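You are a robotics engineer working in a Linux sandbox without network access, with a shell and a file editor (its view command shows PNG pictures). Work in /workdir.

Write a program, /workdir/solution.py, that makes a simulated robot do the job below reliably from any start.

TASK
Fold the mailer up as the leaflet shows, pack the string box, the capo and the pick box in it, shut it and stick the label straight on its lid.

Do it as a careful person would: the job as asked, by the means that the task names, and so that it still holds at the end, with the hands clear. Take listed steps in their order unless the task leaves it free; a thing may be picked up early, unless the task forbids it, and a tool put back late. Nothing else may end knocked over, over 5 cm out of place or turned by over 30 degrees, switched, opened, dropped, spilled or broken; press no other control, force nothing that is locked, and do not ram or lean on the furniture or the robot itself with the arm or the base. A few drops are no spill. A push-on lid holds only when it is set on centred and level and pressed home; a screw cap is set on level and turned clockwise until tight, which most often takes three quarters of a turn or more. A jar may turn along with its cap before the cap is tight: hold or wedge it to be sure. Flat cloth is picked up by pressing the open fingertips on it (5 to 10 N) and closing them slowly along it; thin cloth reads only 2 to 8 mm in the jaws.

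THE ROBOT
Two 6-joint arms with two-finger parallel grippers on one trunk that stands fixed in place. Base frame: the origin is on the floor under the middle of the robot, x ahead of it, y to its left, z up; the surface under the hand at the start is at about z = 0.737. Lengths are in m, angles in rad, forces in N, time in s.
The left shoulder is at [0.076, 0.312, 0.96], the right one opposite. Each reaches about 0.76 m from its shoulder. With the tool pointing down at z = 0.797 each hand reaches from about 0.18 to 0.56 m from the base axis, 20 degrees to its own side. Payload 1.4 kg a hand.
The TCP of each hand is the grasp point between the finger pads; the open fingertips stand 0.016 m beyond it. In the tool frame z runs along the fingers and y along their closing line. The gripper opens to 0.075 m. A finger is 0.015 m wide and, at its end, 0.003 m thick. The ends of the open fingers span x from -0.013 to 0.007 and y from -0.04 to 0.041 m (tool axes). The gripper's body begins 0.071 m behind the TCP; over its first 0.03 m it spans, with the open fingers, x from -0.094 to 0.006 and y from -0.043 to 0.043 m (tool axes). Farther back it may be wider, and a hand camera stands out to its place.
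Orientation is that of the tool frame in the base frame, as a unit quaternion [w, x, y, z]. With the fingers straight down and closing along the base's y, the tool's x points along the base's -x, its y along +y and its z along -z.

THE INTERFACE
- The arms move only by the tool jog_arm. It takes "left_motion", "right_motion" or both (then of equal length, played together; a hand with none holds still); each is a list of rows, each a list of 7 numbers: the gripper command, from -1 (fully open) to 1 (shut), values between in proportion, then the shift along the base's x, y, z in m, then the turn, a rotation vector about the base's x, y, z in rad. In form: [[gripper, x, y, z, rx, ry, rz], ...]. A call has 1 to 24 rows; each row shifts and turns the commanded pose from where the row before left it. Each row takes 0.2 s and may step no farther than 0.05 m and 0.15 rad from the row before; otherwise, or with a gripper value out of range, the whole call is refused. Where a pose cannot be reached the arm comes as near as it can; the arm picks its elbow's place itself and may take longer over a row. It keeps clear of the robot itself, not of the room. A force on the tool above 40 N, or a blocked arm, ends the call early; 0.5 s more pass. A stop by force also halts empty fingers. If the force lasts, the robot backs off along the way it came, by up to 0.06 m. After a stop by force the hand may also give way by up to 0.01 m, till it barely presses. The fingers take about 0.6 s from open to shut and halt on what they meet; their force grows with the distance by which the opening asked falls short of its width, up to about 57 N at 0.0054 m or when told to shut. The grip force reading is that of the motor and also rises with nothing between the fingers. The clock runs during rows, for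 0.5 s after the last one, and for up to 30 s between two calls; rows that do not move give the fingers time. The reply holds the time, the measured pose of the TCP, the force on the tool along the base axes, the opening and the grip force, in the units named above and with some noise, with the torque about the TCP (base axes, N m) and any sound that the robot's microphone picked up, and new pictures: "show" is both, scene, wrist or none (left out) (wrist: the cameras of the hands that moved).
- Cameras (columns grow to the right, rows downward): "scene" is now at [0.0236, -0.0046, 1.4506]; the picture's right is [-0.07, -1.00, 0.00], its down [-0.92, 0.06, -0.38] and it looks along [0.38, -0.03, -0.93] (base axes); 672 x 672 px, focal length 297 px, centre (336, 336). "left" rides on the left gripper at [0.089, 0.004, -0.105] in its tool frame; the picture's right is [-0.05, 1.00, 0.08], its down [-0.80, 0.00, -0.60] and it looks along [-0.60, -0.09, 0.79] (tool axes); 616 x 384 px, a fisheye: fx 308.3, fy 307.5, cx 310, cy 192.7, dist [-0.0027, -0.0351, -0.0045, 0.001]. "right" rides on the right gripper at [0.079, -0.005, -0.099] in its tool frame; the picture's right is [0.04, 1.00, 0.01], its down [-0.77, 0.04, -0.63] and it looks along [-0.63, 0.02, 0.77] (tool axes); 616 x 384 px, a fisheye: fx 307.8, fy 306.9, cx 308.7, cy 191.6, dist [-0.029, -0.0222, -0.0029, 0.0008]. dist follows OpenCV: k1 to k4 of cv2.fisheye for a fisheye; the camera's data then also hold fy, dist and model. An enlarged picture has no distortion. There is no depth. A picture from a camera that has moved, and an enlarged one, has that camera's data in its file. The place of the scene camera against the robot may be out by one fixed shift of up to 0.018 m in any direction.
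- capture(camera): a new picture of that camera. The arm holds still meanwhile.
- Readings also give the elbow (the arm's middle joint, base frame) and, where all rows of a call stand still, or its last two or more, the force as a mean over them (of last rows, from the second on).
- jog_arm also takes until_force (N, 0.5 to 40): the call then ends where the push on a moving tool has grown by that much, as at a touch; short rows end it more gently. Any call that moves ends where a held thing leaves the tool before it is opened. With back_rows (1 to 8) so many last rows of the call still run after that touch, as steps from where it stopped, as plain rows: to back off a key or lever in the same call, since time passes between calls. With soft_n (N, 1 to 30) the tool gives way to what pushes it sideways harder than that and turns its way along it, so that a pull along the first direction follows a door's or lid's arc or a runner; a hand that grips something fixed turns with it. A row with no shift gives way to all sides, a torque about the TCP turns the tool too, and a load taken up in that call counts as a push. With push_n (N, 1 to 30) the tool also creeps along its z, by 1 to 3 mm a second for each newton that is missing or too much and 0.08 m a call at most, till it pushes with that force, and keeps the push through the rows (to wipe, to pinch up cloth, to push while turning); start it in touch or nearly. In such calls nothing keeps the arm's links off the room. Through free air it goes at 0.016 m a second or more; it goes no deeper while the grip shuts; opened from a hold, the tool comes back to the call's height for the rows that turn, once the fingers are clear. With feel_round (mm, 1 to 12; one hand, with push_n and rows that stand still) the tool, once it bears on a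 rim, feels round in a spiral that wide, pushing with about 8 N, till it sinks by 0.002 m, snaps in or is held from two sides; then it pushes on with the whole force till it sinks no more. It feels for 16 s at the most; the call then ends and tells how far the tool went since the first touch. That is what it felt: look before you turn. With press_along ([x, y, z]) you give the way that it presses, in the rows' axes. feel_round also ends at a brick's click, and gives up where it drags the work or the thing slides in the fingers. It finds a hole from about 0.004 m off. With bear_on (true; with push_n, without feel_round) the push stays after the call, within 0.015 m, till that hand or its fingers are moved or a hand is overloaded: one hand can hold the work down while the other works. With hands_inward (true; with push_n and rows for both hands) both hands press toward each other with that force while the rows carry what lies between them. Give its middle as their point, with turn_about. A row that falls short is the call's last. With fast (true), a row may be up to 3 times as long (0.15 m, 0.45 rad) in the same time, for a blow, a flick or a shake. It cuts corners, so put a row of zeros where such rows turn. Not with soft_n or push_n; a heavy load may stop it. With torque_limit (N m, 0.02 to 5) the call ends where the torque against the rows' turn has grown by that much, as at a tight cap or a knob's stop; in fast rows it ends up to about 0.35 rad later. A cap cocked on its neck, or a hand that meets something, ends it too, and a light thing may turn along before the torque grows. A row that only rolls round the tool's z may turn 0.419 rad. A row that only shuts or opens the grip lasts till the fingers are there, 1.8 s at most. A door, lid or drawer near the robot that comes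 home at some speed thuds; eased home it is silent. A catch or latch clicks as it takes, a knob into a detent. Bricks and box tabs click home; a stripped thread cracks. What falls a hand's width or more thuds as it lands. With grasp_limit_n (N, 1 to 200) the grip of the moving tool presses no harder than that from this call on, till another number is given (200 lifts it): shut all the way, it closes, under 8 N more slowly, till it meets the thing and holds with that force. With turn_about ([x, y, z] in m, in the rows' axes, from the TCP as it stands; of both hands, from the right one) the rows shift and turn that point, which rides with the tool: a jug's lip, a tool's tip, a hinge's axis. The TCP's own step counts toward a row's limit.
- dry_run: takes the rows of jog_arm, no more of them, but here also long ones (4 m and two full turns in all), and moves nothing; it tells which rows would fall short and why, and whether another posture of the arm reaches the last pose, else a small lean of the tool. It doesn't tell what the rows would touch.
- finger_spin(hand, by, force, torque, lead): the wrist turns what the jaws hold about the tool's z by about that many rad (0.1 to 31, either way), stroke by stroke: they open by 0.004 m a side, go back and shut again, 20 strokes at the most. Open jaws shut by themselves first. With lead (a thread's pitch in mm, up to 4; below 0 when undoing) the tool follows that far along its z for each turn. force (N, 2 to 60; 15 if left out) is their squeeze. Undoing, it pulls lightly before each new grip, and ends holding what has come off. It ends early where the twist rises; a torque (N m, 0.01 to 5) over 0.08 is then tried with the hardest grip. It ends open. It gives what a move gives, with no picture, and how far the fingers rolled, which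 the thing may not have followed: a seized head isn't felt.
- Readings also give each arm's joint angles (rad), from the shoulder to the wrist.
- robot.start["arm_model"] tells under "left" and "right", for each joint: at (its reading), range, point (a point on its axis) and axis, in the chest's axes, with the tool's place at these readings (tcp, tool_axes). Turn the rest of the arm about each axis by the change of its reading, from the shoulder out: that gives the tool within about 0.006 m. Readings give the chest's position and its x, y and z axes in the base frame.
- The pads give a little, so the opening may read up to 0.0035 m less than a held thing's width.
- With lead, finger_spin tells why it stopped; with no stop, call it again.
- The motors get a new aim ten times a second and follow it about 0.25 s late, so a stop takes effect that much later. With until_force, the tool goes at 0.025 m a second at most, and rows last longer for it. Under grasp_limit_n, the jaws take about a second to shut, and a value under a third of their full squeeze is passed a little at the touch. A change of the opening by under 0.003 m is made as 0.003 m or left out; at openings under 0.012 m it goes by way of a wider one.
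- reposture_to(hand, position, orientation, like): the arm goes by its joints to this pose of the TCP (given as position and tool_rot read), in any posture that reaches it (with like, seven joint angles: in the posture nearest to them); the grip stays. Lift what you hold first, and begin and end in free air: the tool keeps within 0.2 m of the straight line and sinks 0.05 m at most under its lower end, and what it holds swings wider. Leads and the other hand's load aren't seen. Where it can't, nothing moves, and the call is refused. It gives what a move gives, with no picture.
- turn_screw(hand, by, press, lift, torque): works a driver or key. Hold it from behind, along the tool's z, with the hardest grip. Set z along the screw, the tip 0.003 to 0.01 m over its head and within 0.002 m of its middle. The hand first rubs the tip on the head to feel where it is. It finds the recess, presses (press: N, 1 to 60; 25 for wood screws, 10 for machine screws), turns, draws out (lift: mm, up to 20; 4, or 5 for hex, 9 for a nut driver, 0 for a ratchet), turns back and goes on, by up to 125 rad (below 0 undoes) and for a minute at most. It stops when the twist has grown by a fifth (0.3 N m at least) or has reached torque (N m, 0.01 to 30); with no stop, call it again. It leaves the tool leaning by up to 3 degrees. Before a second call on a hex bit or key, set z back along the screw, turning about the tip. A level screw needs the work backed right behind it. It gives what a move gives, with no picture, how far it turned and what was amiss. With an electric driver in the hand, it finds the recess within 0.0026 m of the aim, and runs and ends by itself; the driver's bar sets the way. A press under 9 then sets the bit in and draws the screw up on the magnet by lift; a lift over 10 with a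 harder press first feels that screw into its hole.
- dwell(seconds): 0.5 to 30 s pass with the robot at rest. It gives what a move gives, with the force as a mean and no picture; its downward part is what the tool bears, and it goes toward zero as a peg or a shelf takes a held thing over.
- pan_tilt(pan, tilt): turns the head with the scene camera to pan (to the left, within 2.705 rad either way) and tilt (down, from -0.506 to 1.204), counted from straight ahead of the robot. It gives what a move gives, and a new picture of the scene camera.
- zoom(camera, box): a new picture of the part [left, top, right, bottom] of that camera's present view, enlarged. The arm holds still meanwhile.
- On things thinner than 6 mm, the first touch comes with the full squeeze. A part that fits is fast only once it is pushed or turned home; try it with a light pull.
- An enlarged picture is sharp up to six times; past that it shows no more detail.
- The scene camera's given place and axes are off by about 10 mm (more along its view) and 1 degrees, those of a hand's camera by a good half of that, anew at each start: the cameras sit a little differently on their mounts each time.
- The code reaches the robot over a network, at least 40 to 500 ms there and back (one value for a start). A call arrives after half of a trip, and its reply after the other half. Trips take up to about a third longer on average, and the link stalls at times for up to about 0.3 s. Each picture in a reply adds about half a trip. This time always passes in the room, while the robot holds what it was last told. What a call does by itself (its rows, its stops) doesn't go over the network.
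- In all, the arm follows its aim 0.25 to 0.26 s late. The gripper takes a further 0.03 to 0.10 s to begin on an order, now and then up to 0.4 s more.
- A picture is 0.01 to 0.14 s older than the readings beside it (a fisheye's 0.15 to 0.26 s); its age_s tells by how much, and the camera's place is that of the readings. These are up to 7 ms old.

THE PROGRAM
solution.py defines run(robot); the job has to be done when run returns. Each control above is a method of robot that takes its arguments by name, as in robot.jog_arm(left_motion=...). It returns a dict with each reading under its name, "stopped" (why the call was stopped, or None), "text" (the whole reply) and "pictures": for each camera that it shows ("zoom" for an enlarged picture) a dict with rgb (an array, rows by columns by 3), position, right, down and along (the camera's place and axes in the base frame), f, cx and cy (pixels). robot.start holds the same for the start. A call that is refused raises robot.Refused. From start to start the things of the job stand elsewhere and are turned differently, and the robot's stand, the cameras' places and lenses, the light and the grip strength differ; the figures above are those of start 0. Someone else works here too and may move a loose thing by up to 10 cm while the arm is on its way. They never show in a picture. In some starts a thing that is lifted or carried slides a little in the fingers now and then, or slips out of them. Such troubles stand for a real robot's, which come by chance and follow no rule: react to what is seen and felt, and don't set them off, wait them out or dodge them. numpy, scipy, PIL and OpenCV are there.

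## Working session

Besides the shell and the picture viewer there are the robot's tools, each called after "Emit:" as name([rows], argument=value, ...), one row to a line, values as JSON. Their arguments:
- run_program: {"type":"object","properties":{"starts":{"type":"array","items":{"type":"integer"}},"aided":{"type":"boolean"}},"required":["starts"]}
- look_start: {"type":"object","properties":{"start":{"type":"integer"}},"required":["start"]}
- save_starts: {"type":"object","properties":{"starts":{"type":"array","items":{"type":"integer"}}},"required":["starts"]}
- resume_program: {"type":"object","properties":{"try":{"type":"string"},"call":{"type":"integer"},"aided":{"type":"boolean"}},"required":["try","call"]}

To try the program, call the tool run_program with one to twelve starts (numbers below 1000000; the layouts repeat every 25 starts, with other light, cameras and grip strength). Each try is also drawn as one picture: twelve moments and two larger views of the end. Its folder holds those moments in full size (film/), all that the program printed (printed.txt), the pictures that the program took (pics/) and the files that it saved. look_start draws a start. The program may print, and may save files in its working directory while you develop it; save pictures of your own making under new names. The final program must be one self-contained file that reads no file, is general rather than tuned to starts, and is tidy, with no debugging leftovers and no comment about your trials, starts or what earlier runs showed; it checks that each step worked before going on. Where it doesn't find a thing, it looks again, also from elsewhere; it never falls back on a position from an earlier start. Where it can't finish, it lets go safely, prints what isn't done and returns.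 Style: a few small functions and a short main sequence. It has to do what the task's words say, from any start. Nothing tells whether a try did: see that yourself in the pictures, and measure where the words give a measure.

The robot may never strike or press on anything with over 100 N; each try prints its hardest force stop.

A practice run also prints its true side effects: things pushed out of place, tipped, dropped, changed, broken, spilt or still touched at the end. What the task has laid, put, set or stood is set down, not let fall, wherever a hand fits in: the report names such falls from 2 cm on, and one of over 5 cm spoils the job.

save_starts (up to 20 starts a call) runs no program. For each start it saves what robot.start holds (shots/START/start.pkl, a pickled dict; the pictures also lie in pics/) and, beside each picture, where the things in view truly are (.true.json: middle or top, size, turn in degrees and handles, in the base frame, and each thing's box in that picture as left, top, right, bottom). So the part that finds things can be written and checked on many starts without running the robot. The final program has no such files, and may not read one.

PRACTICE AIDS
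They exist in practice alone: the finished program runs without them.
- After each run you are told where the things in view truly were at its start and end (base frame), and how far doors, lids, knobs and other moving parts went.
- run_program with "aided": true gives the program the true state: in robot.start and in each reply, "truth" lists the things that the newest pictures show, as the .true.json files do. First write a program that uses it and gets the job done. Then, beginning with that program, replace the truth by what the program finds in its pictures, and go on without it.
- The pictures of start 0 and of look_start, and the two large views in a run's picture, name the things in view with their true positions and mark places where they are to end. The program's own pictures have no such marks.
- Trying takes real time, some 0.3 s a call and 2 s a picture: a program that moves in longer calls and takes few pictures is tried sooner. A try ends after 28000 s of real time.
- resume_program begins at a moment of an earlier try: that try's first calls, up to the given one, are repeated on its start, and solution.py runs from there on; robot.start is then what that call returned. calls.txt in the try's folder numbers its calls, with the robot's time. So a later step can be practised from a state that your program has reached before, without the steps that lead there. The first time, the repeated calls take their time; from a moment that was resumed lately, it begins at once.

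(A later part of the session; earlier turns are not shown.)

```bash
cd /workdir && cat src/f_fold.py src/g_walls.py src/h_sides.py src/i_pack.py src/j_lid.py src/k_find.py
```

```text
# ---------------------------------------------------------------- handling card

LEANS = [(tilt, leaning([np.cos(toward), np.sin(toward), 0], tilt, roll)) for tilt in (0, 15, 30, 43, 55)
         for toward in rad(np.arange(0, 360 if tilt else 1, 30)) for roll in range(-120, 121, 30)]


class Hinge:
    """Places and tool axes about a point of a crease as it lies now (mm, degrees; 0 is unfolded)."""

    def __init__(self, rig, name, place, side=1):
        parent, (u, v), (a, b), _ = PANELS[name]
        R, t = rig.world.panels()[parent]
        self.point = t + R @ A([place if a else u, v if a else place, CARD / 2]) / 1000
        self.axis, self.flat = R @ [a, b, 0] * side, R @ [-b, a, 0] * side

    def along(self, angle):
        return rot(self.axis * rad(angle)) @ self.flat

    def at(self, radius, angle, ahead=0.0):
        return self.point + (self.along(angle) * radius + self.along(angle + 90) * ahead) / 1000

    def tool(self, angle, lean, camera):
        """The hand stands out at this angle, closes across the crease, leans along it and has its camera that way."""
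        return frame(-self.along(angle) - self.axis * np.tan(rad(lean)), x=self.axis * camera)

    def pushing(self, length, angle, R, gap, overlap=14):
        """The pose in which one open finger's pad, reaching that far over the panel's far edge, holds it at this angle."""
        z, y = R[:, 2], R[:, 1] * np.sign(np.cross(R[:, 1], R[:, 2]) @ self.axis)
        inward = z / np.linalg.norm(np.cross(z, self.axis)) if z @ self.along(angle + 90) < 0 else -self.along(angle)
        return Pose(self.at(length, angle, -CARD / 2) + inward * overlap / 1000 + y * gap / 2, R, gap)

    def turned(self, pose, angle, force=0.0):
        R = rot(self.axis * rad(angle))
        arm = R @ (pose.p - self.point)
        return Pose(self.point + arm, R @ pose.R, pose.gap, force * unit(np.cross(self.axis, arm)))


def pin_options(rig, spots, force):
    """Ways for a hand to hold the card down at one of these spots (dislike, u, v)."""
    return [(dislike + (tilt / 35) ** 2, [Pose(p + 0.02 * UP, R), Pose(p, R, 0.0, -force * UP)])
            for dislike, u, v in spots for p in [rig.at(u, v, CARD)] for tilt, R in LEANS]


def above(pose, height=0.015):
    return pose.moved(UP * height, force=np.zeros(3))


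def press_down(rig, poses):
    """Touch the card first and only then bear on it, so that it does not slide."""
    rig.move({h: [above(p, 0.004), above(p, -0.003), p] for h, p in poses.items()}, step=0.008)


def let_up(rig, *hands):
    rig.move({h: [above(rig.goal[h], 0), above(rig.goal[h], 0.02)] for h in hands}, step=0.015)


def set_to(rig, hand, options, spots, force, handled, **degrees):
    """Choose a hand's way, bring it to the beginning, and let the other hand hold the card down clear of the fold."""
    other, world = OTHER[hand], rig.world
    ways = rig.best({hand: options, other: pin_options(rig, spots, force)}, {hand: world.card(handled), other: world.card(**degrees)})
    rig.travel({hand: ways[hand][0], other: ways[other][0]})
    press_down(rig, {other: ways[other][1]})
    return ways[hand]


def slide(rig, shift, turn):
    """Carry the flat blank over the table under both hands."""
    R0, t0 = rig.world.box()
    motion = [(rot(UP * turn * s), t0 + shift * s) for s in np.linspace(0, 1, 5)]
    options = {h: [] for h in HANDS}
    for hand, (u, v) in product(HANDS, [(-125, 0), (125, 0), (-70, -88), (70, -88), (-70, 88), (70, 88), (0, -88), (0, 140)]):
        track = [t + R @ R0 @ A([u, v, CARD]) / 1000 for R, t in motion]
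        dislike = 3 + SIDE[hand] * (track[2] - motion[2][1])[1] / 0.04
        options[hand] += [(dislike + (tilt / 25) ** 2, [Pose(p, R, 0.0, -5 * UP) for p in track]) for tilt, R in LEANS[::2] if dislike < 3]
    ways = rig.best(options)
    rig.travel({h: above(way[0]) for h, way in ways.items()})
    press_down(rig, {h: way[0] for h, way in ways.items()})
    rig.move({h: [b.moved(force=2.5 * unit(b.p - a.p + 1e-9) - 5 * UP) for a, b in zip(way, way[1:])] + way[-1:]
              for h, way in ways.items()}, step=0.012)
    let_up(rig, *HANDS)
    rig.world.x[rig.world.BOX] += [*shift, 0, 0, turn]
    rig.world.loosen(0.01, 4)


def prise_way(hinge, radius, angle, lean, camera, grip=4.5):
    """One finger's pad presses on a flat panel's cut edge and takes it up by friction."""
    R = hinge.tool(84, lean, camera)
    finger = R[:, 1] * np.sign(R[:, 1] @ hinge.flat) * 0.025 - UP * 0.006 * abs(np.sin(rad(lean)))

    def pose(r, a, height, inward=0.0, lift=0.0):
        return Pose(hinge.at(radius + r, a) + UP * (height - CARD / 2) / 1000 - finger, R, 0.05,
                    lift * hinge.along(a + 90) - inward * hinge.along(a))
    return [pose(7, 0, 22), pose(4, 0, 4), pose(4, 0, -4), pose(4, 0, -2, 0, -3.5), pose(-1, 0, -2, grip, -3.5), pose(-1, 0, 7, grip, 1)] + [
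        pose(-1, angle * s, 0, grip, 1) for s in (0.3, 0.5, 0.75, 1)]


def prise(rig, hand, way):
    """Take a flat panel up by its edge; a finger that slips over the edge shoots inward and tries again."""
    inward = unit(way[4].force * LEVEL)
    for attempt in range(5):
        rig.move({hand: way[:2]}, step=0.012)
        rig.settle(hand, within=0.0012)
        rig.push(hand, way[2:4], step=0.004)
        rig.push(hand, way[4:5], step=0.004, wait=2)
        before = (rig.pose(hand)[0] - way[5].p) @ inward
        rig.push(hand, way[5:6], step=0.004)
        print("prise %.4f %.4f" % (before, (rig.pose(hand)[0] - way[5].p) @ inward))
        if (rig.pose(hand)[0] - way[5].p) @ inward < min(0.009, before + 0.004):
            return rig.push(hand, way[6:], step=0.01)
        rig.push(hand, [way[0].moved(inward * 0.02)], step=0.012)
    raise Trouble("a flap does not come up from the table")


FINGER_EDGES = np.concatenate([np.linspace(b[k], b[k + 4], 12) for b in hand_blocks(0)[:2] for k in range(12)])


def sweep_way(hinge, radius, angles, R, depth, out=None):
    """Shut fingers push a panel round its crease. They reach behind it by depth, past its far edge or the one facing out."""
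    hull = FINGER_EDGES @ R.T * 1000

    def pose(angle):
        behind = hull[hull @ (hinge.along(angle) if out is None else out) < depth]
        return Pose(hinge.at(radius, angle, -(behind @ hinge.along(angle + 90)).max()), R)
    return [pose(a) for a in angles]
# ---------------------------------------------------------------- front and back walls

END = {"left": "L", "right": "R"}
FORE = {"front": -1, "back": 1}


def tilted(rig, toward, tilt, camera):
    """Tool axes for a hand that leans by tilt toward a way (u, v), with its camera toward a way (u, v, w)."""
    return frame(-rig.way(*toward) * np.sin(rad(tilt)) - UP * np.cos(rad(tilt)), x=rig.way(*camera))


def ear_handle_options(rig, hand, wall):
    """Ways to prise an ear up, take it by its faces, tip its wall up with it and press it flat again."""
    name, crease, f = wall[0] + "ear" + END[hand], Hinge(rig, wall, 0), FORE[wall]
    edge, ear = Hinge(rig, name, 82 * f), Hinge(rig, name, 87 * f)
    for slant, lean, camera, lift in product((-8, 0, 8), (-24, -12, 0, 12, 24), (1, -1), (44, 54)):
        R, way = ear.tool(56, lean, camera), prise_way(edge, 57.2, 56, slant, camera, 3.5)
        way += [ear.pushing(r, 0, R, 0.07, 0).moved(UP * h) for r, h in ((70, 0.03), (63, 0.004), (45, 0.004))] + [Pose(ear.at(25, 56), R)]
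        way += [crease.turned(way[-1], a) for a in (lift / 2, lift)]
        way += [way[-1].moved(-0.045 * way[-1].R[:, 2], gap=0.04)]
        way += [Pose(rig.at(SIDE[hand] * u, f * v, w), way[0].R) for u, v, w in ((128, 58, 70), (132, 64, 30), (138, 69, 4))]
        yield (slant / 5) ** 2 + abs(lean) / 20 + (54 - lift) / 5, way


def front_sweep_options(rig, hand, peak):
    """Ways to push the front wall up and over with one open finger."""
    start = rig.world.angle("front")
    for u, lean, camera, first in product((26, 45), (-30, -15, 0, 15, 30), (1, -1), (62, 72)):
        wall = Hinge(rig, "front", SIDE[hand] * u)
        way = [wall.pushing(55, a, wall.tool(np.interp(a, (20, 110), (first, 90)), lean, camera), 0.035, 12)
               .moved(force=f * wall.along(a + 90)) for a, f in zip(np.linspace(start, peak, 11), [0] + [4.5] * 10)]
        yield (lean / 25) ** 2 + first / 10 + u / 10 - 8.8, [way[0].moved(rig.way(0, -1) * 0.012 + UP * h) for h in (0.045, 0)] + way


def lid_raise_options(rig, hand, peak):
    """Ways to take the lid, and the back wall with it, up by a finger behind its wing."""
    s, start = SIDE[hand], rig.world.angle("back")
    for near, far, tilt, first in product((-0.6, -0.35, -0.1), (-0.1, 0.1), (60, 70), (54, 64)):
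        way = []
        for angle in (start - 3, *np.linspace(start + 10, peak, 6)):
            def varied(*values):
                return np.interp(angle, (start, 40, 70, 100), values)
            R = tilted(rig, (s, varied(near, near / 2, far, far)), varied(first, 80, 75, tilt), (0, -1, 0))
            u = varied(113, 110, 103, 96)
            hinge = Hinge(rig, "back", s * u)
            pose = sweep_way(hinge, varied(130, 130, 125, 120), [angle], R, 133 - u, rig.way(s, 0))[0]
            way.append(pose.moved(UP * max(0, rig.at(0, 0, 3)[2] - pose.p[2]), force=varied(0, 2, 2, 2) * hinge.along(angle + 90)))
        yield (64 - first) / 5 - 2 * near - 4 * far, [way[0].moved(rig.way(s, 0, 0.8) * 0.06), way[0].moved(rig.way(s, 0, 0.2) * 0.03)] + way + [
            above(way[-2], 0), above(way[-4], 0), above(way[-4], 0).moved(rig.way(s, 0) * 0.055)]


def lid_over_options(rig, hand, peak):
    """Ways to lay the standing lid over the floor, by a finger that slides from behind its tuck flap toward the wall."""
    s, start = SIDE[hand], rig.world.angle("back")
    for toward, first, camera in product((-0.25, -0.05, 0.15), (55, 68, 80), (0, 1, 3)):
        way = []
        for angle, r, u, tilt, roll, force in (
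                (start - 5, 190, 56, first, 0, 0), (start + 12, 190, 56, first, 0, 1), (88, 190, 56, first, 0, 1),
                (100, 190, 56, first, 0, 1), (113, 188, 56, first, 0, 1.2), (128, 175, 55, 50, 0.1, 1.3),
                (139, 135, 45, 35, 0.3, 1.7), (149, 95, 35, 25, 0.7, 2.4), (peak, 68, 30, 20, 1, 3.5)):
            hinge, R = Hinge(rig, "back", s * u), tilted(rig, (s, toward), tilt, (s * roll * camera, -1, 0))
            way.append(sweep_way(hinge, r, [angle], R, 27, rig.way(s, 0))[0].moved(force=force * hinge.along(angle + 90)))
        yield 1 - camera / 3 - 4 * toward, [way[0].moved(rig.way(s, 0) * 0.05)] + way + [above(pose, 0) for pose in way[-2:0:-1]] + [
            above(way[1], 0).moved(rig.way(s, 0) * 0.05)]
# ---------------------------------------------------------------- ears and side walls

def ear_fold_options(rig, hand, wall, peak):
    """Ways to push an ear of a standing wall round with the shut fingers."""
    s, f = SIDE[hand], FORE[wall]
    name = wall[0] + "ear" + END[hand]
    ear, upward = Hinge(rig, name, 86 * f), Hinge(rig, wall, 0).along(rig.world.angle(wall))
    for first, last, roll in product(((25, 0), (45, 0), (45, 0.4)), ((20, 0), (30, -1), (30, -4), (42, -1.5)), range(-120, 121, 30)):
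        way = []
        for angle in np.linspace(rig.world.angle(name) - 16, peak, 10):
            a, b = (Pose(UP, leaning(rig.way(s, toward * (f > 0)), tilt, roll)) for tilt, toward in (first, last))
            way += sweep_way(ear, 43, [angle], a.toward(b, np.interp(angle, (30, 130), (0, 1))).R, 21, upward)
        yield (first[0] / 40) ** 2 + (last[0] / 40) ** 2, [way[0].moved(-0.04 * way[0].R[:, 2])] + way + [way[-3].moved(-0.045 * way[-3].R[:, 2])]


def side_lift_options(rig, hand):
    """Ways to prise a side flap up, take its inner wall by the faces and bend both of its main creases."""
    s, outer = SIDE[hand], Hinge(rig, "outer" + END[hand], -8)

    def top(angle):
        hinge = Hinge(rig, "outer" + END[hand], -8)
        hinge.point = outer.at(55, angle)
        return hinge
    for slant, lean, camera in product((-8, 0, 8), (0, 12, 24, 32), (s, -s)):
        def held(angle, direction, radius=25, gap=0.0, force=0.0):
            return Pose(top(angle).at(radius, direction), outer.tool(direction, s * lean, camera), gap, force * outer.along(angle + 90))
        way = prise_way(outer, 114.6, 20, slant, camera, 8)[:6] + [
            prise_way(top(7), 59.6, a, np.interp(a, (20, 80), (slant, s * lean)), camera, grip)[-1]
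            for a, grip in ((10, 7), (30, 5.5), (48, 4.5), (65, 4), (80, 3.5), (93, 2.5))]
        R = outer.tool(72, s * lean, camera)
        way += [top(0).pushing(r, a, R, gap, 0) for r, a, gap in ((82, 75, 0.05), (82, 55, 0), (82, 30, 0), (69, 8, 0))]
        way += [top(lift).pushing(59.6, a, R, 0, 16).moved(force=1.8 * outer.along(a + 90))
                for a, lift in ((45, 7), (75, 7), (100, 6), (120, 4), (140, 1), (155, 0), (168, 0))]
        way += [top(0).pushing(59.6, a, R, 0, 16) for a in (150, 120, 90, 60)]
        way += [held(0, 80, 80), held(0, 88, 75, 0.06), held(0, 88, gap=0.06), held(0, 88)]
        way += [held(20, 94, force=4.5), held(42, 98, force=4.5), held(62, 102, force=4)]
        way += [held(34, 100), held(30, 100, gap=0.04), held(30, 92, 75, OPEN)]
        yield (slant / 5) ** 2 + lean / 20, way


def side_roll_options(rig, hand):
    """Ways to stand a side wall up with one finger, tip its inner wall over with the other and squeeze it home."""
    s, start = SIDE[hand], rig.world.angle("outer" + END[hand])
    for place, lean, camera in product((-6, -16), (12, 20, 28), (s, -s)):
        outer = Hinge(rig, "outer" + END[hand], place)

        def fork(angle, tool, gap=OPEN, overlap=12, force=3.5, length=56):
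            pose = outer.pushing(length, angle, outer.tool(tool, s * lean, camera), max(gap, 0.0094), overlap)
            return pose.moved(gap=gap, force=force * outer.along(angle + 90))
        way = [fork(start, 85, overlap=-30, force=0, length=75), fork(start - 6, 65, overlap=-15, force=0, length=66), fork(start - 10, 55, overlap=8, force=0)]
        way += [fork(35, 52), fork(55, 46), fork(72, 40), fork(85, 36)]
        way += [fork(angle, tool, gap, overlap, 2.5) for angle, tool, gap, overlap in (
            (84, 36, 0.04, 12), (84, 55, 0.04, 13), (84, 72, 0.04, 16), (85, 84, 0.044, 22), (86, 90, 0.044, 32), (87, 90, 0.04, 42))]
        way += [fork(88, 90, 0, 42, 1), fork(90, 93, 0, 50, 0)]
        yield (lean / 25) ** 2 - place / 20, way + [fork(90, 90, 0.03, overlap, 0).moved(outer.flat * 0.008) for overlap in (48, -25)]


def press_home(rig, hand, squeeze, deep):
    """Work the inner wall in over the ears, then stroke it down till its tabs click into the floor."""
    for attempt in range(8):
        rig.move({hand: [squeeze]}, step=0.008, wait=4, grasp_limit_n=200)
        gap = rig.gap(hand)
        if gap < 0.012:
            rig.move({hand: [squeeze, deep.moved(force=-18 * UP)]}, step=0.012, wait=4, grasp_limit_n=22)
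            rig.move({hand: [deep]}, step=0.015)
            if rig.heard("click"):
                return
        rig.move({hand: [squeeze.moved(gap=gap + 0.016)]}, step=0.008, wait=1, grasp_limit_n=200)
    raise Trouble("a side wall does not click in")


def take_wall(rig, hand):
    """Grip a finished side wall."""
    s, options = SIDE[hand], []
    for place, lean in product((-24,), (20, 26)):
        outer = Hinge(rig, "outer" + END[hand], place)
        grip = Pose(outer.at(18, 90, 3.3), outer.tool(90, s * lean, s))
        options.append(((lean / 25) ** 2 - place / 20, [grip.moved(-0.06 * grip.R[:, 2], gap=0.04), grip.moved(gap=0.04), grip]))
    way = rig.best({hand: options}, {hand: rig.world.card([name for name in PANELS if name[-1] == END[hand] and "wing" not in name])})[hand]
    rig.travel({hand: way[0]})
    rig.move({hand: way[1:]}, step=0.02, wait=3)


def carry(rig, hand, shift, turn):
    """Draw the mailer over the table by the wall that the hand holds."""
    middle, grip = rig.at(0, 0), rig.goal[hand]
    way = [Pose(middle + shift * k + rot(UP * turn * k) @ (grip.p - middle), rot(UP * turn * k) @ grip.R) for k in np.linspace(0, 1, 5)]
    rig.move(rig.best({hand: [(0, way)]}), step=0.015, turn=0.08)
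    rig.world.x[rig.world.BOX] += [*shift, 0, 0, turn]
    rig.world.loosen(0.01, 4)


def bear_on(rig, hand, force):
    """Press the held wall down, with a twist that keeps the mailer's far end on the table too."""
    p, R = rig.pose(hand)
    rig.move({hand: [Pose(p, rot(rig.way(0, -SIDE[hand]) * force * 0.005) @ R, 0.0, -force * UP)]}, step=0.012)
# ---------------------------------------------------------------- packing

SLOT = {"string box": 52, "pick box": -54, "capo": -2}      # where each thing goes, along u (mm)


def pack_options(rig, thing, u):
    """Ways to take a thing by its sides and set it down in the mailer, its length from front to back."""
    middle, axes, half = thing
    across = np.arctan2(*(rig.way(0, 1) @ axes)[1::-1]) % np.pi
    for quarter, lean, side, v, turn in product(range(4), (-30, -15, 0, 15, 25, 35), (0, -7, 7, -14, 14), (4, -10), (across, across - np.pi)):
        width, base = 2 * half[1 - quarter % 2], axes @ rot(UP * quarter * np.pi / 2)
        if width > 0.063 or v - half[0] * 1000 < -45:
            continue
        level = base @ rot([0, -rad(lean), 0]) @ DOWN
        pick = Pose(middle + UP * (0.007 - half[2]), rot(base[:, 0] * rad(side)) @ level, min(width + 0.026, OPEN))
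        place = Pose(rig.at(u, v, CARD + 7 + abs(u) / 25), rot(rig.way(0, -1) * u / 440) @ rot(UP * turn) @ level)
        way = [pick.moved(-0.06 * pick.R[:, 2]), pick, pick.moved(gap=0.0), pick.moved(UP * 0.025, gap=0.0)]
        way += [Pose(pick.p + (place.p - pick.p) * k + UP * 0.072, rot(UP * turn * k) @ level) for k in (0.1, 0.4, 0.7, 1)]
        way += [place.moved(UP * 0.026), place] + [place.moved(UP * h, gap=width + 0.007) for h in (0, 0.07)]
        yield (lean / 25) ** 2 + (side / 5) ** 2 + (4 - v) / 10 + 3 * (quarter % 2), way


def pack(rig, name):
    hand = "left"
    way = rig.best({hand: list(pack_options(rig, rig.obstacles.pop(name), SLOT[name]))})[hand]
    rig.travel({hand: way[0]})
    rig.view(hand)
    rig.move({hand: [way[1].toward(way[0], 0.3)]})
    rig.settle(hand, within=0.0015)
    rig.move({hand: way[1:2]}, step=0.012)
    rig.move({hand: way[2:3]}, wait=5, grasp_limit_n=10)
    rig.move({hand: way[3:9]}, step=0.025, turn=0.12)
    rig.settle(hand, within=0.0015)
    rig.view(hand)
    rig.move({hand: way[9:10]}, step=0.01)
    rig.move({hand: way[10:]}, step=0.015)
    rig.trim[hand] *= 0
# ---------------------------------------------------------------- the lid

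def backstop_options(rig, hand):
    """Ways to stand the shut fingers on the table right behind the back wall."""
    s = SIDE[hand]
    for u, tilt, away in product((38, 48), (44, 52), (0.02, 0.15)):
        stop = Pose(rig.at(s * u, 74, 1), tilted(rig, (s, away), tilt, (0, -1, 0)), 0.0, -10 * UP)
        yield u / 10 - 3.8 + 5 * away, [above(stop, 0.02).moved(rig.way(s, 0.4) * far) for far in (0.09, 0.01)] + [stop]


def wing_options(rig, hand, peak):
    """Ways to take a wing of the standing lid by its faces from above and bend it in."""
    name, s = "wing" + END[hand], SIDE[hand]
    wing, start = Hinge(rig, name, 198), rig.world.angle(name)
    for lean in (50, 58, 65):
        def held(angle, gap=0.0, back=0.0):
            R = wing.tool(angle, -s * lean, s)
            return Pose(wing.at(29, angle) - back * R[:, 2], R, gap)
        yield (lean - 50) / 4, [held(start, 0.04, 0.05), held(start, 0.04)] + [held(angle) for angle in np.linspace(start, peak, 8)] + [
            held(90), held(90, 0.03), held(90, 0.03, 0.06)]


def tuck_options(rig, hand):
    """Ways to take the tuck flap by its faces and bend it forward."""
    s, a, b = SIDE[hand], rig.world.angle("lid"), rig.world.angle("tuck")
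    for u, lean, camera, peak in product((0, s * 25), (0, 15, 30, 42), (1, -1), (105, 96, 87)):
        lid, tuck = Hinge(rig, "lid", u), Hinge(rig, "lid", u)

        def held(angle, bend, radius=27, gap=0.0):
            tuck.point = lid.at(119.5, angle)
            return Pose(tuck.at(radius, angle + bend), tuck.tool(angle + bend, s * lean, camera), gap)
        way = [held(a, b, 75, 0.05), held(a, b, gap=0.05)] + [held(*angles) for angles in np.linspace((a, b), (-6, peak), 6)]
        yield (lean / 30) ** 2 + (105 - peak) / 4 + abs(u) / 50, way + [held(0, 0.58 * peak, r, gap) for r, gap in ((27, 0), (27, 0.04), (75, 0.04))]


def shut_options(rig, hand):
    """Ways to lead the lid down with one finger on the tuck flap, steering that in behind the front wall, and the other on the lid."""
    s, a, b = SIDE[hand], rig.world.angle("lid"), rig.world.angle("tuck")
    play = rig.way(0, 1) * (rig.local(rig.pose(OTHER[hand])[0])[1] - 68) / 1000
    for lean, camera in product((0, 12, 24, 34), (1, -1)):
        lid, tuck, way = Hinge(rig, "lid", -s * 45), Hinge(rig, "lid", -s * 45), []
        for angle, bend, tool, gap, back, down in (
                (a, b, 10, 0.05, 0, 0), (a + 12, b + 8, 10, 0.05, 0, 1), (30, 78, 10, 0.05, 0, 2.5), (41, 100, 16, 0.046, 2, 2.5),
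                (49, 116, 22, 0.039, 2.3, 2.3), (57, 119, 26, 0.039, 2, 2), (66, 118, 30, 0.039, 1.5, 2), (75, 116, 32, 0.039, 1.5, 2)):
            tuck.point, R = lid.at(119.5, angle) + play * (back > 0), lid.tool(tool, s * lean, camera)
            way.append(Pose(tuck.at(38, angle + bend, -CARD / 2) - gap / 2 * lid.along(tool + 90), R, gap, back * rig.way(0, 1) - down * UP))
        way += [lid.pushing(119.5, angle, lid.tool(tool, s * lean, camera), gap, reach).moved(play, force=-down * UP)
                for angle, tool, gap, reach, down in ((75, 12, 0.044, 40, 1.5), (77, -8, 0.06, 42, 1.5), (91, -8, 0.06, 42, 4))]
        yield (lean / 20) ** 2, [way[0].moved(-far * lid.along(a + b + 110)) for far in (0.03, 0.007)] + way + [above(way[-1], 0.07)]
# ---------------------------------------------------------------- finding things

TABLE = 0.74        # the table's height, to within 0.015 m


def rectangle(length, width, n=8):
    """Points along a rectangle's sides and their outward normals."""
    s = (np.arange(n) + 0.5) / n - 0.5
    rows = A([(length * (a / 2 + b * t), width * (b / 2 + a * t), 0, a, b, 0) for a, b in ((1, 0), (0, 1), (-1, 0), (0, -1)) for t in s])
    return rows[:, :3], rows[:, 3:]


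def search_outline(view, image, outline, z, yaws, region, step=0.005):
    """Score, place and yaw where a level outline at height z best matches steps down in an image, within (x0, x1, y0, y1)."""
    grid = np.stack(np.meshgrid(np.arange(-0.1, 1.2, step), np.arange(-0.9, 1.1, step), [z], indexing="ij"), -1)[:, :, 0]
    uv = view.project(grid)
    slope = np.stack(np.gradient(cv2.GaussianBlur(sample(image, uv), (0, 0), 1.2)), -1) * view.sees(uv)[..., None]
    slope = (slope / (np.linalg.norm(slope, axis=-1, keepdims=True) + 0.03)).astype(np.float32)
    allowed = (grid[..., 0] > region[0]) & (grid[..., 0] < region[1]) & (grid[..., 1] > region[2]) & (grid[..., 1] < region[3])
    n, found = int(np.linalg.norm(outline[0], axis=1).max() / step) + 1, []
    for yaw in yaws:
        points, normals = (a @ rot(UP * yaw).T[:, :2] for a in outline)
        kernel = np.zeros((2 * n + 1, 2 * n + 1, 2), np.float32)
        np.add.at(kernel, tuple((np.round(points / step).astype(int) + n).T), -normals / len(points))
        score = sum(cv2.filter2D(slope[..., k], -1, kernel[..., k]) for k in (0, 1)) * allowed
        found.append((score.max(), grid.reshape(-1, 3)[score.argmax()], yaw))
    return max(found, key=lambda f: f[0])


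def find_blank(rig):
    """Lay the cut pattern on the blank in the head's pictures."""
    world, cut = rig.world, ~EDGE_CREASE & ~EDGE_SLIT & (EDGE_PANEL > 0)
    outline = EDGE_POINT[cut], np.cross(EDGE_WAY[cut], UP)
    for share in (1, 1, 0.5):
        view = rig.turn_head(0, 1.15)
        _, middle, yaw = search_outline(view, brownness(view.rgb), outline, TABLE, rad(np.arange(-270, 90, 3)), (0.2, 0.75, -0.45, 0.45))
        world.reset(world.BOX, [*middle, 0, 0, yaw], [0.03, 0.03, 0.012, 0, 0, 0.06])
        rig.swing["right"] = np.arcsin(np.clip((0.06 - middle[1]) / 0.235, 0, 0.9))
        rig.park(share)
        if world.see(rig.close_view(rig.at(0, 60), 0.29), (16, 10, 6, 4, 2.5, 2)) > 0.55:
            return
    raise Trouble("the flat mailer is not to be seen")


def calibrate(rig, hand):
    """Show the blank to a hand's camera from many sides, to learn where that hand truly is."""
    world, arm, poses = rig.world, rig.arms[hand], []
    for (u, v), (tilt, R) in product(((-50, 0), (50, 0), (0, 60), (0, 130)), LEANS):
        sight = R @ [-0.089, 0, 0.121]
        if tilt < 50 and sight[2] < -0.09:
            poses.append(Pose(rig.at(u, v) + sight * 0.09 / sight[2], R, OPEN))
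    cost, room, _ = rig.rate(hand, [(0, [pose]) for pose in poses], world.card(), True)
    poses = [pose for pose, c, r in zip(poses, cost, room) if c < 0.5 and r > 0.05]
    joints = A([arm.inverse(pose.p, pose.R) for pose in poses]) * [1.5, 1, 1, 1, 1.5, 0.7]
    visited, views = [np.linalg.norm(joints - joints.mean(0), axis=1).argmin()], []
    while len(views) < 8 and len(visited) < 14:
        rig.travel({hand: poses[visited[-1]], OTHER[hand]: rig.parked(OTHER[hand])})
        view = rig.view(hand)
        view.shift = world.search_turn(view)
        share = world.see(view, (16, 10, 6, 4, 2.5, 2))
        print(hand[0], "%.2f" % share, end=" ")
        if share > 0.55:
            views.append(view)
        apart = np.linalg.norm(joints[:, None] - joints[visited], axis=2)
        visited.append((apart.min(1) - 0.25 * apart[:, -1]).argmax())
    if len(views) < 6 or not world.see_fingertips(views):
        raise Trouble(f"the {hand} hand's camera does not make out the blank")
```

```bash
cd /workdir && cat dev/dbg.py dev/mock.py dev/off.py mk.py mo m.py
```

```text
# ---- development helpers
import pickle,base64,zlib,time
np.set_printoptions(suppress=True,precision=1,linewidth=170)
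_call=Rig.call
def _c(self,control,**k):
    r=_call(self,control,**k); self.n=getattr(self,'n',0)+1
    if control=='jog_arm':
        extra=[l for l in r['text'].split('\n') if l and not l.startswith(('t:','left_','right_','chest','head','truth','left joints','right joints','pictures','stops so far'))]
        if r['stopped'] or extra:
            print('  !',self.n,r['stopped'],[e[:12]+'..'+e[-100:] for e in extra]); self.bad=getattr(self,'bad',0)+('reach' in r['text'])
            if self.bad>3: raise SystemExit
    return r
Rig.call=_c
def mark(rig,name):
    d={k:v for k,v in rig.__dict__.items() if k not in('robot','now','arms','world','head')}
    d['goal']={h:tuple(g) for h,g in rig.goal.items()}
    d['W']={k:v for k,v in rig.world.__dict__.items() if k not in('arms','prior')}
    d['arms']={h:a.__dict__ for h,a in rig.arms.items()}; d['now']={k:v for k,v in rig.now.items() if k not in('pictures','truth')}
    if hasattr(rig,'head'): d['head']={k:(v if k!='rgb' else v.shape) for k,v in rig.head.__dict__.items() if k!='marks'}
    pickle.dump(d,open(f'mark_{name}.pkl','wb')); print('mark',name,rig.n,'t',rig.now['t'])
def restore(robot):
    if type(robot).__name__=="Mock": robot.resume(pickle.loads(zlib.decompress(base64.b64decode(STATE))))
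    d=pickle.loads(zlib.decompress(base64.b64decode(STATE))); rig=Rig.__new__(Rig); rig.robot=robot; rig.arms={}
    for h,a in d.pop('arms').items(): rig.arms[h]=Arm.__new__(Arm); rig.arms[h].__dict__=a
    for a in rig.arms.values(): a.p,a.R,a.points,a.axes=a.forward(a.UPRIGHT); a.at=a.UPRIGHT
    rig.world=World(rig.arms); rig.world.__dict__.update(d.pop('W')); w=rig.world; rig.swing={'left':1.1,'right':.1}
    if len(w.x)<70: w.x=np.insert(w.x,[48]*12,0); w.P=np.insert(np.insert(w.P,[48]*12,0,0),[48]*12,0,1)
    if 'head' in d: rig.head=View.__new__(View); rig.head.__dict__=d.pop('head'); rig.head.rgb=np.zeros(rig.head.rgb,np.uint8)
    rig.__dict__.update(d); rig.now.update(robot.start)
    rig.goal={h:Pose(*g) if len(g)>2 else Pose(*g,OPEN) for h,g in rig.goal.items()}; return rig
def things(rig):
    t=rig.now.get('truth',[]); t=t['things'] if isinstance(t,dict) else t
    return {x['name']:x for x in t}
SHORT={'front wall':'front','back wall':'back','lid':'lid','tuck flap':'tuck'}
for s_,k_ in(('right','R'),('left','L')):
    for a_,b_ in(('front ear','fear'),('back ear','bear'),('outer wall','outer'),('wall top','top'),('inner wall','inner'),('lid wing','wing')): SHORT[s_+' '+a_]=b_+k_
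def angles(rig):
    if type(rig.robot).__name__=='Mock': return {}
    return {SHORT[n[7:]]:t['now'] for n,t in things(rig).items() if n.startswith('mailer') and 'now' in t}
LAST={}
def tell(rig,tag=''):
    T=things(rig); m=T.get('mailer'); s=''
    if m: 
        b=np.r_[A(m['centre'])*1000,m['yaw'],m['tilt']]
        if np.abs(b-LAST.get('box',0)).max()>1.5: LAST['box']=b; s='box '+str(b.round().astype(int))
    a={k:v for k,v in sorted(angles(rig).items()) if abs(v-LAST.get(k,0))>1.5}; LAST.update(a)
    print(' ',rig.n,tag,s,' '.join(f'{k}={v:.0f}' for k,v in a.items()))
def show(rig,h,tag=''):
    R=rig.world.box()[0]
    print(rig.n,tag,h[0],'at',rig.local(rig.pose(h)[0]),'lag',rig.lag(h)@R*1000,'F',A(rig.now[h+'_wrist_force'])@R,'gap %.1f'%(rig.now[h+'_finger_gap']*1000))
def peek(rig,u,v,w=20,half=.13,tag=''):
    V=rig.close_view(rig.at(u,v,w),half); tell(rig,tag); return V
def overlay(rig,view,name):
    im=view.rgb.copy(); uv,vis,good=view.marks
    for q,g in zip(uv[vis],good[vis]): cv2.circle(im,(int(round(q[0])),int(round(q[1]))),1,(0,255,0) if g else (255,0,0),-1)
    cv2.imwrite(f'ov_{rig.n:03d}_{name}.png',im[...,::-1])
def T(rig,du,dv,tilt,x=None,y=None):
    """tool leaning toward (du,dv) by tilt"""
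    d=rig.way(du,dv); z=-d*np.sin(rad(tilt))-UP*np.cos(rad(tilt))
    return frame(z,x=None if x is None else rig.way(*x),y=None if y is None else rig.way(*y))
LOG=[]
def logq(rig,h):
    q=rig.joints(h); arm=rig.arms[h]; p,R,pts,ax=arm.forward(q); pr,Rr=read_pose(rig.now,h); ps,Rs=rig.sent[h]
    qc,_=arm.inverse(p+ps-pr,Rs@Rr.T@R,q,0); F=A(rig.now[h+'_wrist_force']); Tq=A(rig.now[h+'_wrist_torque']); tcp=A(rig.now[h+'_position'])
    tau=np.cross(ax,tcp-pts)@F+ax@Tq; LOG.append(np.r_[qc-q,tau]); pickle.dump(LOG,open('logq.pkl','wb'))
def true_obstacles(rig):
    T=things(rig)
    for n in('string box','capo','pick box'):
        if n in T: t=T[n]; rig.obstacles[n]=(A(t['centre']),rot(UP*rad(t['yaw'])),A(t['size'])/2)
    if 'label' in T:
        t=T['label']; R=rot(UP*rad(t['yaw'])); rig.obstacles['feeder']=(A(t['centre'])+R@[0,.026,-.036],R,A([.06,.071,.04]))
_best=Rig.best
def describe(rig,P):
    R=rig.world.box()[0].T@P.R; b=-R[:,2]
    return f"{rig.local(P.p).round().astype(int)} tilt {np.degrees(np.arccos(b[2])):.0f}@{np.degrees(np.arctan2(b[1],b[0])):.0f} cam@{np.degrees(np.arctan2(R[1,0],R[0,0])):.0f}"
def _b(self,options,*a,**k):
    t=time.process_time(); w=_best(self,options,*a,**k); c,room,ch=self.verdict
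    if not k.get('tips') or c>8: print('  plan cost %.1f room %.0f'%(c,room*1000),'%.1fs'%(time.process_time()-t),'travel' if k.get('tips') else ' | '.join(f'{h[0]} d{options[h][ch[h]][0]:.1f} '+describe(self,w[h][0]) for h in w))
    return w
Rig.best=_b
def relook(rig,h,way):
    w=rig.world; box=w.box(); v=rig.view(h); w.expect(2,**{k:a for k,a in angles(rig).items() if abs(a-w.angle(k))>.7}); w.loosen(); s=w.see(v); overlay(rig,v,h[0]); print('  relook %.2f'%s,(w.box()[1]-box[1])*1000); return rig.follow(way,box)
def st(rig,h,ps,step=.008,tag='',**k):
    rig.move({h:ps},step=step,**k); rig.view(h); R=rig.world.box()[0]
    print(tag,rig.local(rig.pose(h)[0]).round().astype(int),'F',(A(rig.now[h+'_wrist_force'])@R).round().astype(int),'lag',(rig.lag(h)@R*1000).round().astype(int),'g%.1f'%(rig.now[h+'_finger_gap']*1000),end=''); tell(rig)
def look(rig,tag='',half=.27,**deg):
    w=rig.world; w.expect(2,**deg)
    if type(rig.robot).__name__=='Mock': return
    v=rig.close_view(rig.at(0,40,30),half); w.expect(2,**{k:a for k,a in angles(rig).items() if abs(a-w.angle(k))>.7}); w.search_box(v,.024,8); s=w.see(v); overlay(rig,v,'s'); tell(rig,tag); print('      seen %.2f'%s,w.x[w.BOX][:3]*1000,np.degrees(w.x[w.BOX][5]).round(1))
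def tr(rig,h,ps,step=.012,tag='',pic=True,**k):
    for p in ps:
        rig.track(h,[p],step=step,**k); R=rig.world.box()[0]
        if pic: rig.view(h)
        else: rig.close_view(rig.at(0,20,30),.2)
        print(tag,rig.local(rig.pose(h)[0]).round().astype(int),'e',((p.p-rig.pose(h)[0])@R*1000).round().astype(int),'F',A(rig.now[h+'_wrist_force'])@R,'lag',(rig.lag(h)@R*1000).round().astype(int),'g%.1f'%(rig.now[h+'_finger_gap']*1000),end=''); tell(rig)
def moment(rig,h,hinge):
    F=A(rig.now[h+'_wrist_force']); Tq=A(rig.now[h+'_wrist_torque']); tcp=A(rig.now[h+'_position'])
    return -(Tq+np.cross(tcp-hinge.point,F))@hinge.axis
def why(rig,h,options,card=None,n=4):
    card=rig.world.card() if card is None else card
    cost,room,balls=rig.rate(h,options,card,False); arm=rig.arms[h]
    sl=[arm.slack(arm.inverse(A([p.p for p in o[1]]),A([p.R for p in o[1]]))).min() for o in options]
    for i in np.lexsort((-A(sl),cost))[:n]:
        way=options[i][1]; q=arm.inverse(A([p.p for p in way]),A([p.R for p in way])); S=np.minimum(q-arm.range[:,0],arm.range[:,1]-q); c=balls[i,:,0]
        def at(M): k=np.unravel_index(M.argmin(),M.shape); return '%.0f@%d/%d'%(M.min()*1000,*k)
        s='table '+at((c[...,2]-RADII-rig.at(0,0)[2])+(np.arange(len(RADII))<2))
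        for name,(middle,axes,half) in rig.obstacles.items():
            b=np.abs((c-middle)@axes)-half; D=np.linalg.norm(np.maximum(b,0),axis=2)+np.minimum(b.max(2),0)-RADII
            if D.min()<.02: s+=f' {name} '+at(D)
        print('  why',h[0],i,'cost %.1f d%.1f'%(cost[i],options[i][0]),'slack',at(S),s,'card',at(cKDTree(card).query(c)[0]-RADII+(np.arange(len(RADII))<2)),'|',describe(rig,way[len(way)//2]),'>',describe(rig,way[-1]))
_b1=Rig.best
def _b2(self,options,cards=None,**k):
    try: w=_b1(self,options,cards,**k)
    except Trouble:
        for h in options: why(self,h,options[h],(cards or {}).get(h))
        raise
    if self.verdict[0]>10:
        for h in options: why(self,h,[options[h][self.verdict[2][h]]],(cards or {}).get(h))
    return w
Rig.best=_b2

WATCH=[None]
def _watch(rig,h,drift):
    if not WATCH[0]: return
    R=rig.world.box()[0]
    if WATCH[0]=='hand': rig.view(h)
    else: rig.close_view(rig.at(0,20,30),.2)
    print(rig.local(rig.pose(h)[0]).round().astype(int),'e',((rig.goal[h].p-rig.pose(h)[0])@R*1000).round().astype(int),'F',(A(rig.now[h+'_wrist_force'])@R).round().astype(int),'trim',(rig.trim[h]@R*1000).round().astype(int),'d',(drift@R*1000).round().astype(int)[:2],end=''); tell(rig)
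Rig.watch=_watch
def handle(rig,wall):
    L,R=HANDS; f=FORE[wall]; ear=wall[0]+'earL'
    way=set_to(rig,L,list(ear_handle_options(rig,L,wall)),[(abs(u-10)/30+(50-v)/20,u,f*v) for u in(-10,20,50,80) for v in(30,48)],12,[ear,wall,'outerL'],**{wall:54})
    way=relook(rig,L,way); prise(rig,L,way[:10]); rig.trim[L]*=0
    rig.move({L:[way[9].moved(rig.way(-1,0,1)*.015,force=np.zeros(3)),way[10]]},step=.015)
    st(rig,L,way[11:14],.01,'pinch',wait=3); st(rig,L,way[14:16],.008,'lift',turn=.08,wait=8)
    rig.move({L:[way[15].moved(gap=.04)]},wait=1); rig.move({L:way[16:18]},step=.025); rig.move({L:way[18:]+[way[-1].moved(force=-2*UP)]},step=.012,wait=5); let_up(rig,L,R)
    look(rig,**{wall:18,ear:9}); mark(rig,wall)
def ears(rig,h):
    w=rig.world; s=SIDE[h]
    for wall in('front','back'):
        ear=wall[0]+'ear'+END[h]; opts=list(ear_fold_options(rig,h,wall,170))
        if wall=='front' and not rig.goal[OTHER[h]].force.any(): way=set_to(rig,h,opts,[(abs(u-40)/30,-s*u,0) for u in(40,60,80)],16,[ear])
        else: way=rig.best({h:opts},{h:w.card([ear])})[h]; rig.travel({h:way[0]})
        rig.move({h:way[1:-1]},step=.015,wait=10); st(rig,h,way[-1:],.02); look(rig,**{ear:90})
def MOCK(rig): return type(rig.robot).__name__=='Mock'
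def side(rig,h):
    w=rig.world; flap=[n+END[h] for n in('outer','top','inner')]
    way=rig.best({h:list(side_lift_options(rig,h))},{h:w.card(flap)})[h]
    rig.travel({h:way[0]}); way=relook(rig,h,way)
    prise(rig,h,way[:12])
    rig.call('dwell',seconds=1.5); rig.trim[h]*=0
    st(rig,h,way[12:16],.02,'off'); st(rig,h,way[16:23],.012,'top',wait=15); st(rig,h,way[23:30],.02,'over'); st(rig,h,way[30:31],.012,'pinch',wait=3); assert MOCK(rig) or rig.gap(h)>.001; mark(rig,'pinched'); sp(rig,h,way[31:34],.01,'lift',wait=12)
    sp(rig,h,way[34:],.012,'open'); assert MOCK(rig) or angles(rig).get(flap[0],20)>15; look(rig,**{flap[0]:28,flap[1]:66}); mark(rig,'lifted')
    way=rig.best({h:list(side_roll_options(rig,h))},{h:w.card(flap+[e+END[h] for e in('fear','bear')])})[h]
    st(rig,h,way[:3],.02,'under'); rig.track(h,way[3:7]); rig.trim[h]*=0
    st(rig,h,way[7:-4],.008,'roll',wait=2); mark(rig,'roll')
    try: press_home(rig,h,*way[-4:-2])
    except Trouble as e: print(e)
    st(rig,h,way[-2:-1],wait=3,grasp_limit_n=200); st(rig,h,way[-1:],.02); look(rig,**{flap[0]:90,flap[1]:84,flap[2]:96}); mark(rig,'rolled')
def sp(rig,h,ps,step=.008,tag='',**k):
    rig.push(h,ps,step=step,**k); rig.view(h); R=rig.world.box()[0]
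    print(tag,rig.local(rig.pose(h)[0]),'F',(A(rig.now[h+'_wrist_force'])@R).round().astype(int),'lag',(rig.lag(h)@R*1000).round().astype(int),'g%.1f'%(rig.now[h+'_finger_gap']*1000),end=''); tell(rig)

_pose,_gap,_heard=Rig.pose,Rig.gap,Rig.heard
Rig.pose=lambda s,h: (s.goal[h].p.copy(),s.goal[h].R) if MOCK(s) else _pose(s,h)
Rig.gap=lambda s,h: max(s.goal[h].gap,.0022) if MOCK(s) else _gap(s,h)
Rig.heard=lambda s,n: 1 if MOCK(s) else _heard(s,n)

def wing(rig,b,peak=152):
    w=rig.world; a=OTHER[b]; name='wing'+END[b]
    ways=rig.best({b:list(wing_options(rig,b,peak)),a:list(backstop_options(rig,a))},{b:w.card([name,'tuck','lid']),a:w.card(['back'])})
    rig.travel({h:ways[h][0] for h in ways}); way=ways[b]
    rig.move({a:ways[a][1:2]}); rig.settle(a,within=.0015); press_down(rig,{a:ways[a][2]})
    rig.move({b:way[1:3]},step=.02,wait=3,grasp_limit_n=200); assert rig.gap(b)>.001
    st(rig,b,way[3:-3],.015,'twist',wait=15); peek(rig,0,30,80,.22); rig.move({b:way[-3:]},step=.02)
    look(rig,**{name:.58*peak}); mark(rig,name); return ways[a]
def tuck(rig,b):
    w=rig.world; way=rig.best({b:list(tuck_options(rig,b))},{b:w.card(['tuck','lid','wingL','wingR'])})[b]
    rig.travel({b:way[0]}); st(rig,b,way[1:3],.02,'pinch',wait=3); st(rig,b,way[3:-3],.015,'twist',wait=15); peek(rig,0,30,80,.22); rig.move({b:way[-3:]},step=.02)
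    look(rig,tuck=55,lid=0); mark(rig,'tuck')
def shut(rig,b):
    w=rig.world; way=rig.best({b:list(shut_options(rig,b))},{b:w.card(['lid','tuck','wingL','wingR'])})[b]
    rig.travel({b:way[0]}); rig.move({b:way[1:2]}); rig.settle(b,within=.0015); WATCH[0]='hand'
    WATCH[0]=None; print(rig.track(b,way[2:7],.016)); WATCH[0]='hand'; HOOK(rig); print(rig.track(b,way[7:10],.012)); rig.trim[b]*=.5; print(rig.track(b,way[10:13],.012)); WATCH[0]=None
    rig.call('dwell',seconds=3)
    rig.trim[b]*=0; st(rig,b,way[-1:],.02); look(rig,lid=90,tuck=90); mark(rig,'shut')
def HOOK(rig): pass
"""kinematic stand-in for the robot: catches crashes and out-of-reach rows"""
import sys,pickle,json,runpy,os,numpy as np
sys.path.insert(0,'/workdir/dev')
from base import *
class Refused(Exception): pass
class Mock:
    Refused=Refused
    def __init__(s,n):
        s.start=pickle.load(open(f'/workdir/shots/{n}/start.pkl','rb'))
        T={}
        for c in['scene','left','right']:
            for t in json.load(open(f'/workdir/shots/{n}/pics/000_{c}.true.json'))['things']: T[t['name']]=t
        s.start['truth']=list(T.values()); s.r=dict(s.start); s.k={h:Kin(s.start,h) for h in('left','right')}; s.n=0; s.t=0
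        s.c={h:(A(s.r[h+'_position']),quat(s.r[h+'_tool_rot'])) for h in s.k}
    def resume(s,d):
        s.r.update(d['now']); s.start=dict(s.r); s.c={h:(p-R@A([-.002,0,.016]),R) for h,(p,R) in d['sent'].items()}
    def reply(s,text=''):
        s.n+=1; r=dict(s.r); r['text']=text; r['stopped']=None; r['t']=s.t; r['pictures']=dict(s.start['pictures'],zoom=s.start['pictures']['scene']); return r
    def jog_arm(s,left_motion=None,right_motion=None,**k):
        text=[]
        for h,rows in(('left',left_motion),('right',right_motion)):
            if rows is None: continue
            assert 1<=len(rows)<=24
            p,R=s.c[h]; q=A(s.r[h+'_joint angles'])[J]; bad=None
            for i,row in enumerate(rows):
                row=A(row); assert abs(row[0])<=1 and np.linalg.norm(row[1:4])<=.05 and np.linalg.norm(row[4:])<=.15,row
                p=p+row[1:4]; R=rotv(row[4:])@R; q,e=s.k[h].ik(p,R,q,.02)
                if e>1e-3:
                    bad=bad or f'{h} hand out of reach row {i} q {np.round(q,2)} e {e:.3f}'; p,R=s.k[h].fk(q)[:2]
            if bad: text.append(bad)
            s.c[h]=(p,R); qq=np.zeros(7); qq[J]=q; s.r[h+'_joint angles']=list(qq); s.r[h+'_position']=list(p); x=Rot.from_matrix(R).as_quat(); s.r[h+'_tool_rot']=[x[3],*x[:3]]
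            s.r[h+'_finger_gap']=.075*(1-rows[-1][0])/2
        s.t+=.2*len(left_motion or right_motion)+.5
        return s.reply('\n'.join(text))
    def __getattr__(s,n): return lambda **k:s.reply()
if __name__=='__main__':
    os.makedirs('/tmp/mock',exist_ok=True); os.chdir('/tmp/mock')
    sys.tracebacklimit=3; import traceback; sys.excepthook=lambda t,v,b:print("ERROR",repr(v),[(f.name,f.lineno) for f in traceback.extract_tb(b)][1:])
    m=Mock(int(sys.argv[1])); runpy.run_path('/workdir/solution.py')['run'](m); print('mock calls',m.n,'t',m.t)
"""offline: load src + dbg, restore a mark, load a picture as a View"""
import sys,glob,json,pickle,zlib,base64,os
sys.path.insert(0,'/workdir'); sys.path.insert(0,'/workdir/dev')
from PIL import Image
from m import rundir
exec(compile(''.join(open(f).read()+'\n' for f in sorted(glob.glob('/workdir/src/*.py')))+open('/workdir/dev/dbg.py').read(),'all','exec'))
def load(run,name,start=13):
    global STATE
    from mock import Mock
    STATE=base64.b64encode(zlib.compress(open(f'{rundir(run)}/mark_{name}.pkl','rb').read())); return restore(Mock(start))
def picture(rig,run,pic):
    f=glob.glob(f'{rundir(run)}/pics/{pic}*.png')[0]; d=json.load(open(f[:-3]+'json')); d['rgb']=A(Image.open(f).convert('RGB'))
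    n=f[:-4].split('_')[-1]; return View(d,'scene' if n=='zoom' else n,rig.now,rig.arms)
def dataset(n):
    global STATE
    from mock import Mock
    STATE=base64.b64encode(zlib.compress(open(f'/workdir/data/cal_{n}.pkl','rb').read())); rig=restore(Mock(n%25)); D,T=pickle.load(open(f'/workdir/data/{n}.pkl','rb'))
    V={k:rig.world.aim(View(list(r['pictures'].values())[0],'left' if 'left' in r['pictures'] else 'scene',r,rig.arms)) for k,r in D.items()}
    return rig,V,T
DATA=[1,4,5,11,16,17,19,21,22,24]
#!/usr/bin/env python3
# mk.py EXP [RUN MARK]: build solution.py from src + dev/dbg.py + dev/EXP.py (+ embedded state)
import sys,glob,os,pickle,zlib,base64
from m import rundir
s=''.join(open(f).read()+'\n' for f in sorted(glob.glob('src/*.py')))+open('dev/dbg.py').read()+'\n'
if len(sys.argv)>2:
    d=rundir(sys.argv[2]); b=open(f'{d}/mark_{sys.argv[3]}.pkl','rb').read()
    s+='STATE=%r\n'%base64.b64encode(zlib.compress(b)); print('resume',os.path.basename(d),'call',pickle.loads(b)['n'])
else: s+='STATE=None\n'
s+=open(f'dev/{sys.argv[1]}.py').read()
open('solution.py','w').write(s); compile(s,'s','exec')
#!/bin/sh
./mk.py "$@" && python3 dev/mock.py ${S:-13} | grep -E "plan|mock|ERR|!|why"
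import sys,glob,os,re
from PIL import Image,ImageDraw
# usage: m.py RUN(or 'last') width cols pattern...   (pattern: glob on pic names, or index range a-b)
def rundir(x):
    if x=='last': return sorted(glob.glob('runs/*'),key=os.path.getmtime)[-1]
    return sorted(glob.glob('runs/'+x+'*'))[-1] if not os.path.isdir('runs/'+x) else 'runs/'+x
if __name__=='__main__':
    d=rundir(sys.argv[1]); w=int(sys.argv[2]); cols=int(sys.argv[3]); fs=[]
    for p in sys.argv[4:]:
        if '/' in p: fs+=sorted(glob.glob(d+'/'+p))
        elif re.match(r'^\d+-\d+(:\w+)?$',p):
            r,*k=p.split(':'); a,b=map(int,r.split('-')); fs+=[f for f in sorted(glob.glob(d+'/pics/*'+(k[0] if k else '')+'.png')) if a<=int(os.path.basename(f).split('_')[0])<=b]
        else: fs+=sorted(glob.glob(d+'/pics/'+p+'*.png'))
    ims=[Image.open(f).convert('RGB') for f in fs]
    ims=[i.resize((w,int(i.height*w/i.width)),Image.LANCZOS) for i in ims]
    rows=[ims[i:i+cols] for i in range(0,len(ims),cols)]
    H=sum(max(i.height for i in r) for r in rows); M=Image.new('RGB',(w*min(cols,len(ims)),H)); y=0;k=0
    for r in rows:
        for j,i in enumerate(r):
            ImageDraw.Draw(i).text((3,3),os.path.basename(fs[k])[:-4],fill=(255,255,0)); M.paste(i,(j*w,y));k+=1
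        y+=max(i.height for i in r)
    M.save('/tmp/a.png'); print(d,len(fs),M.size)
```

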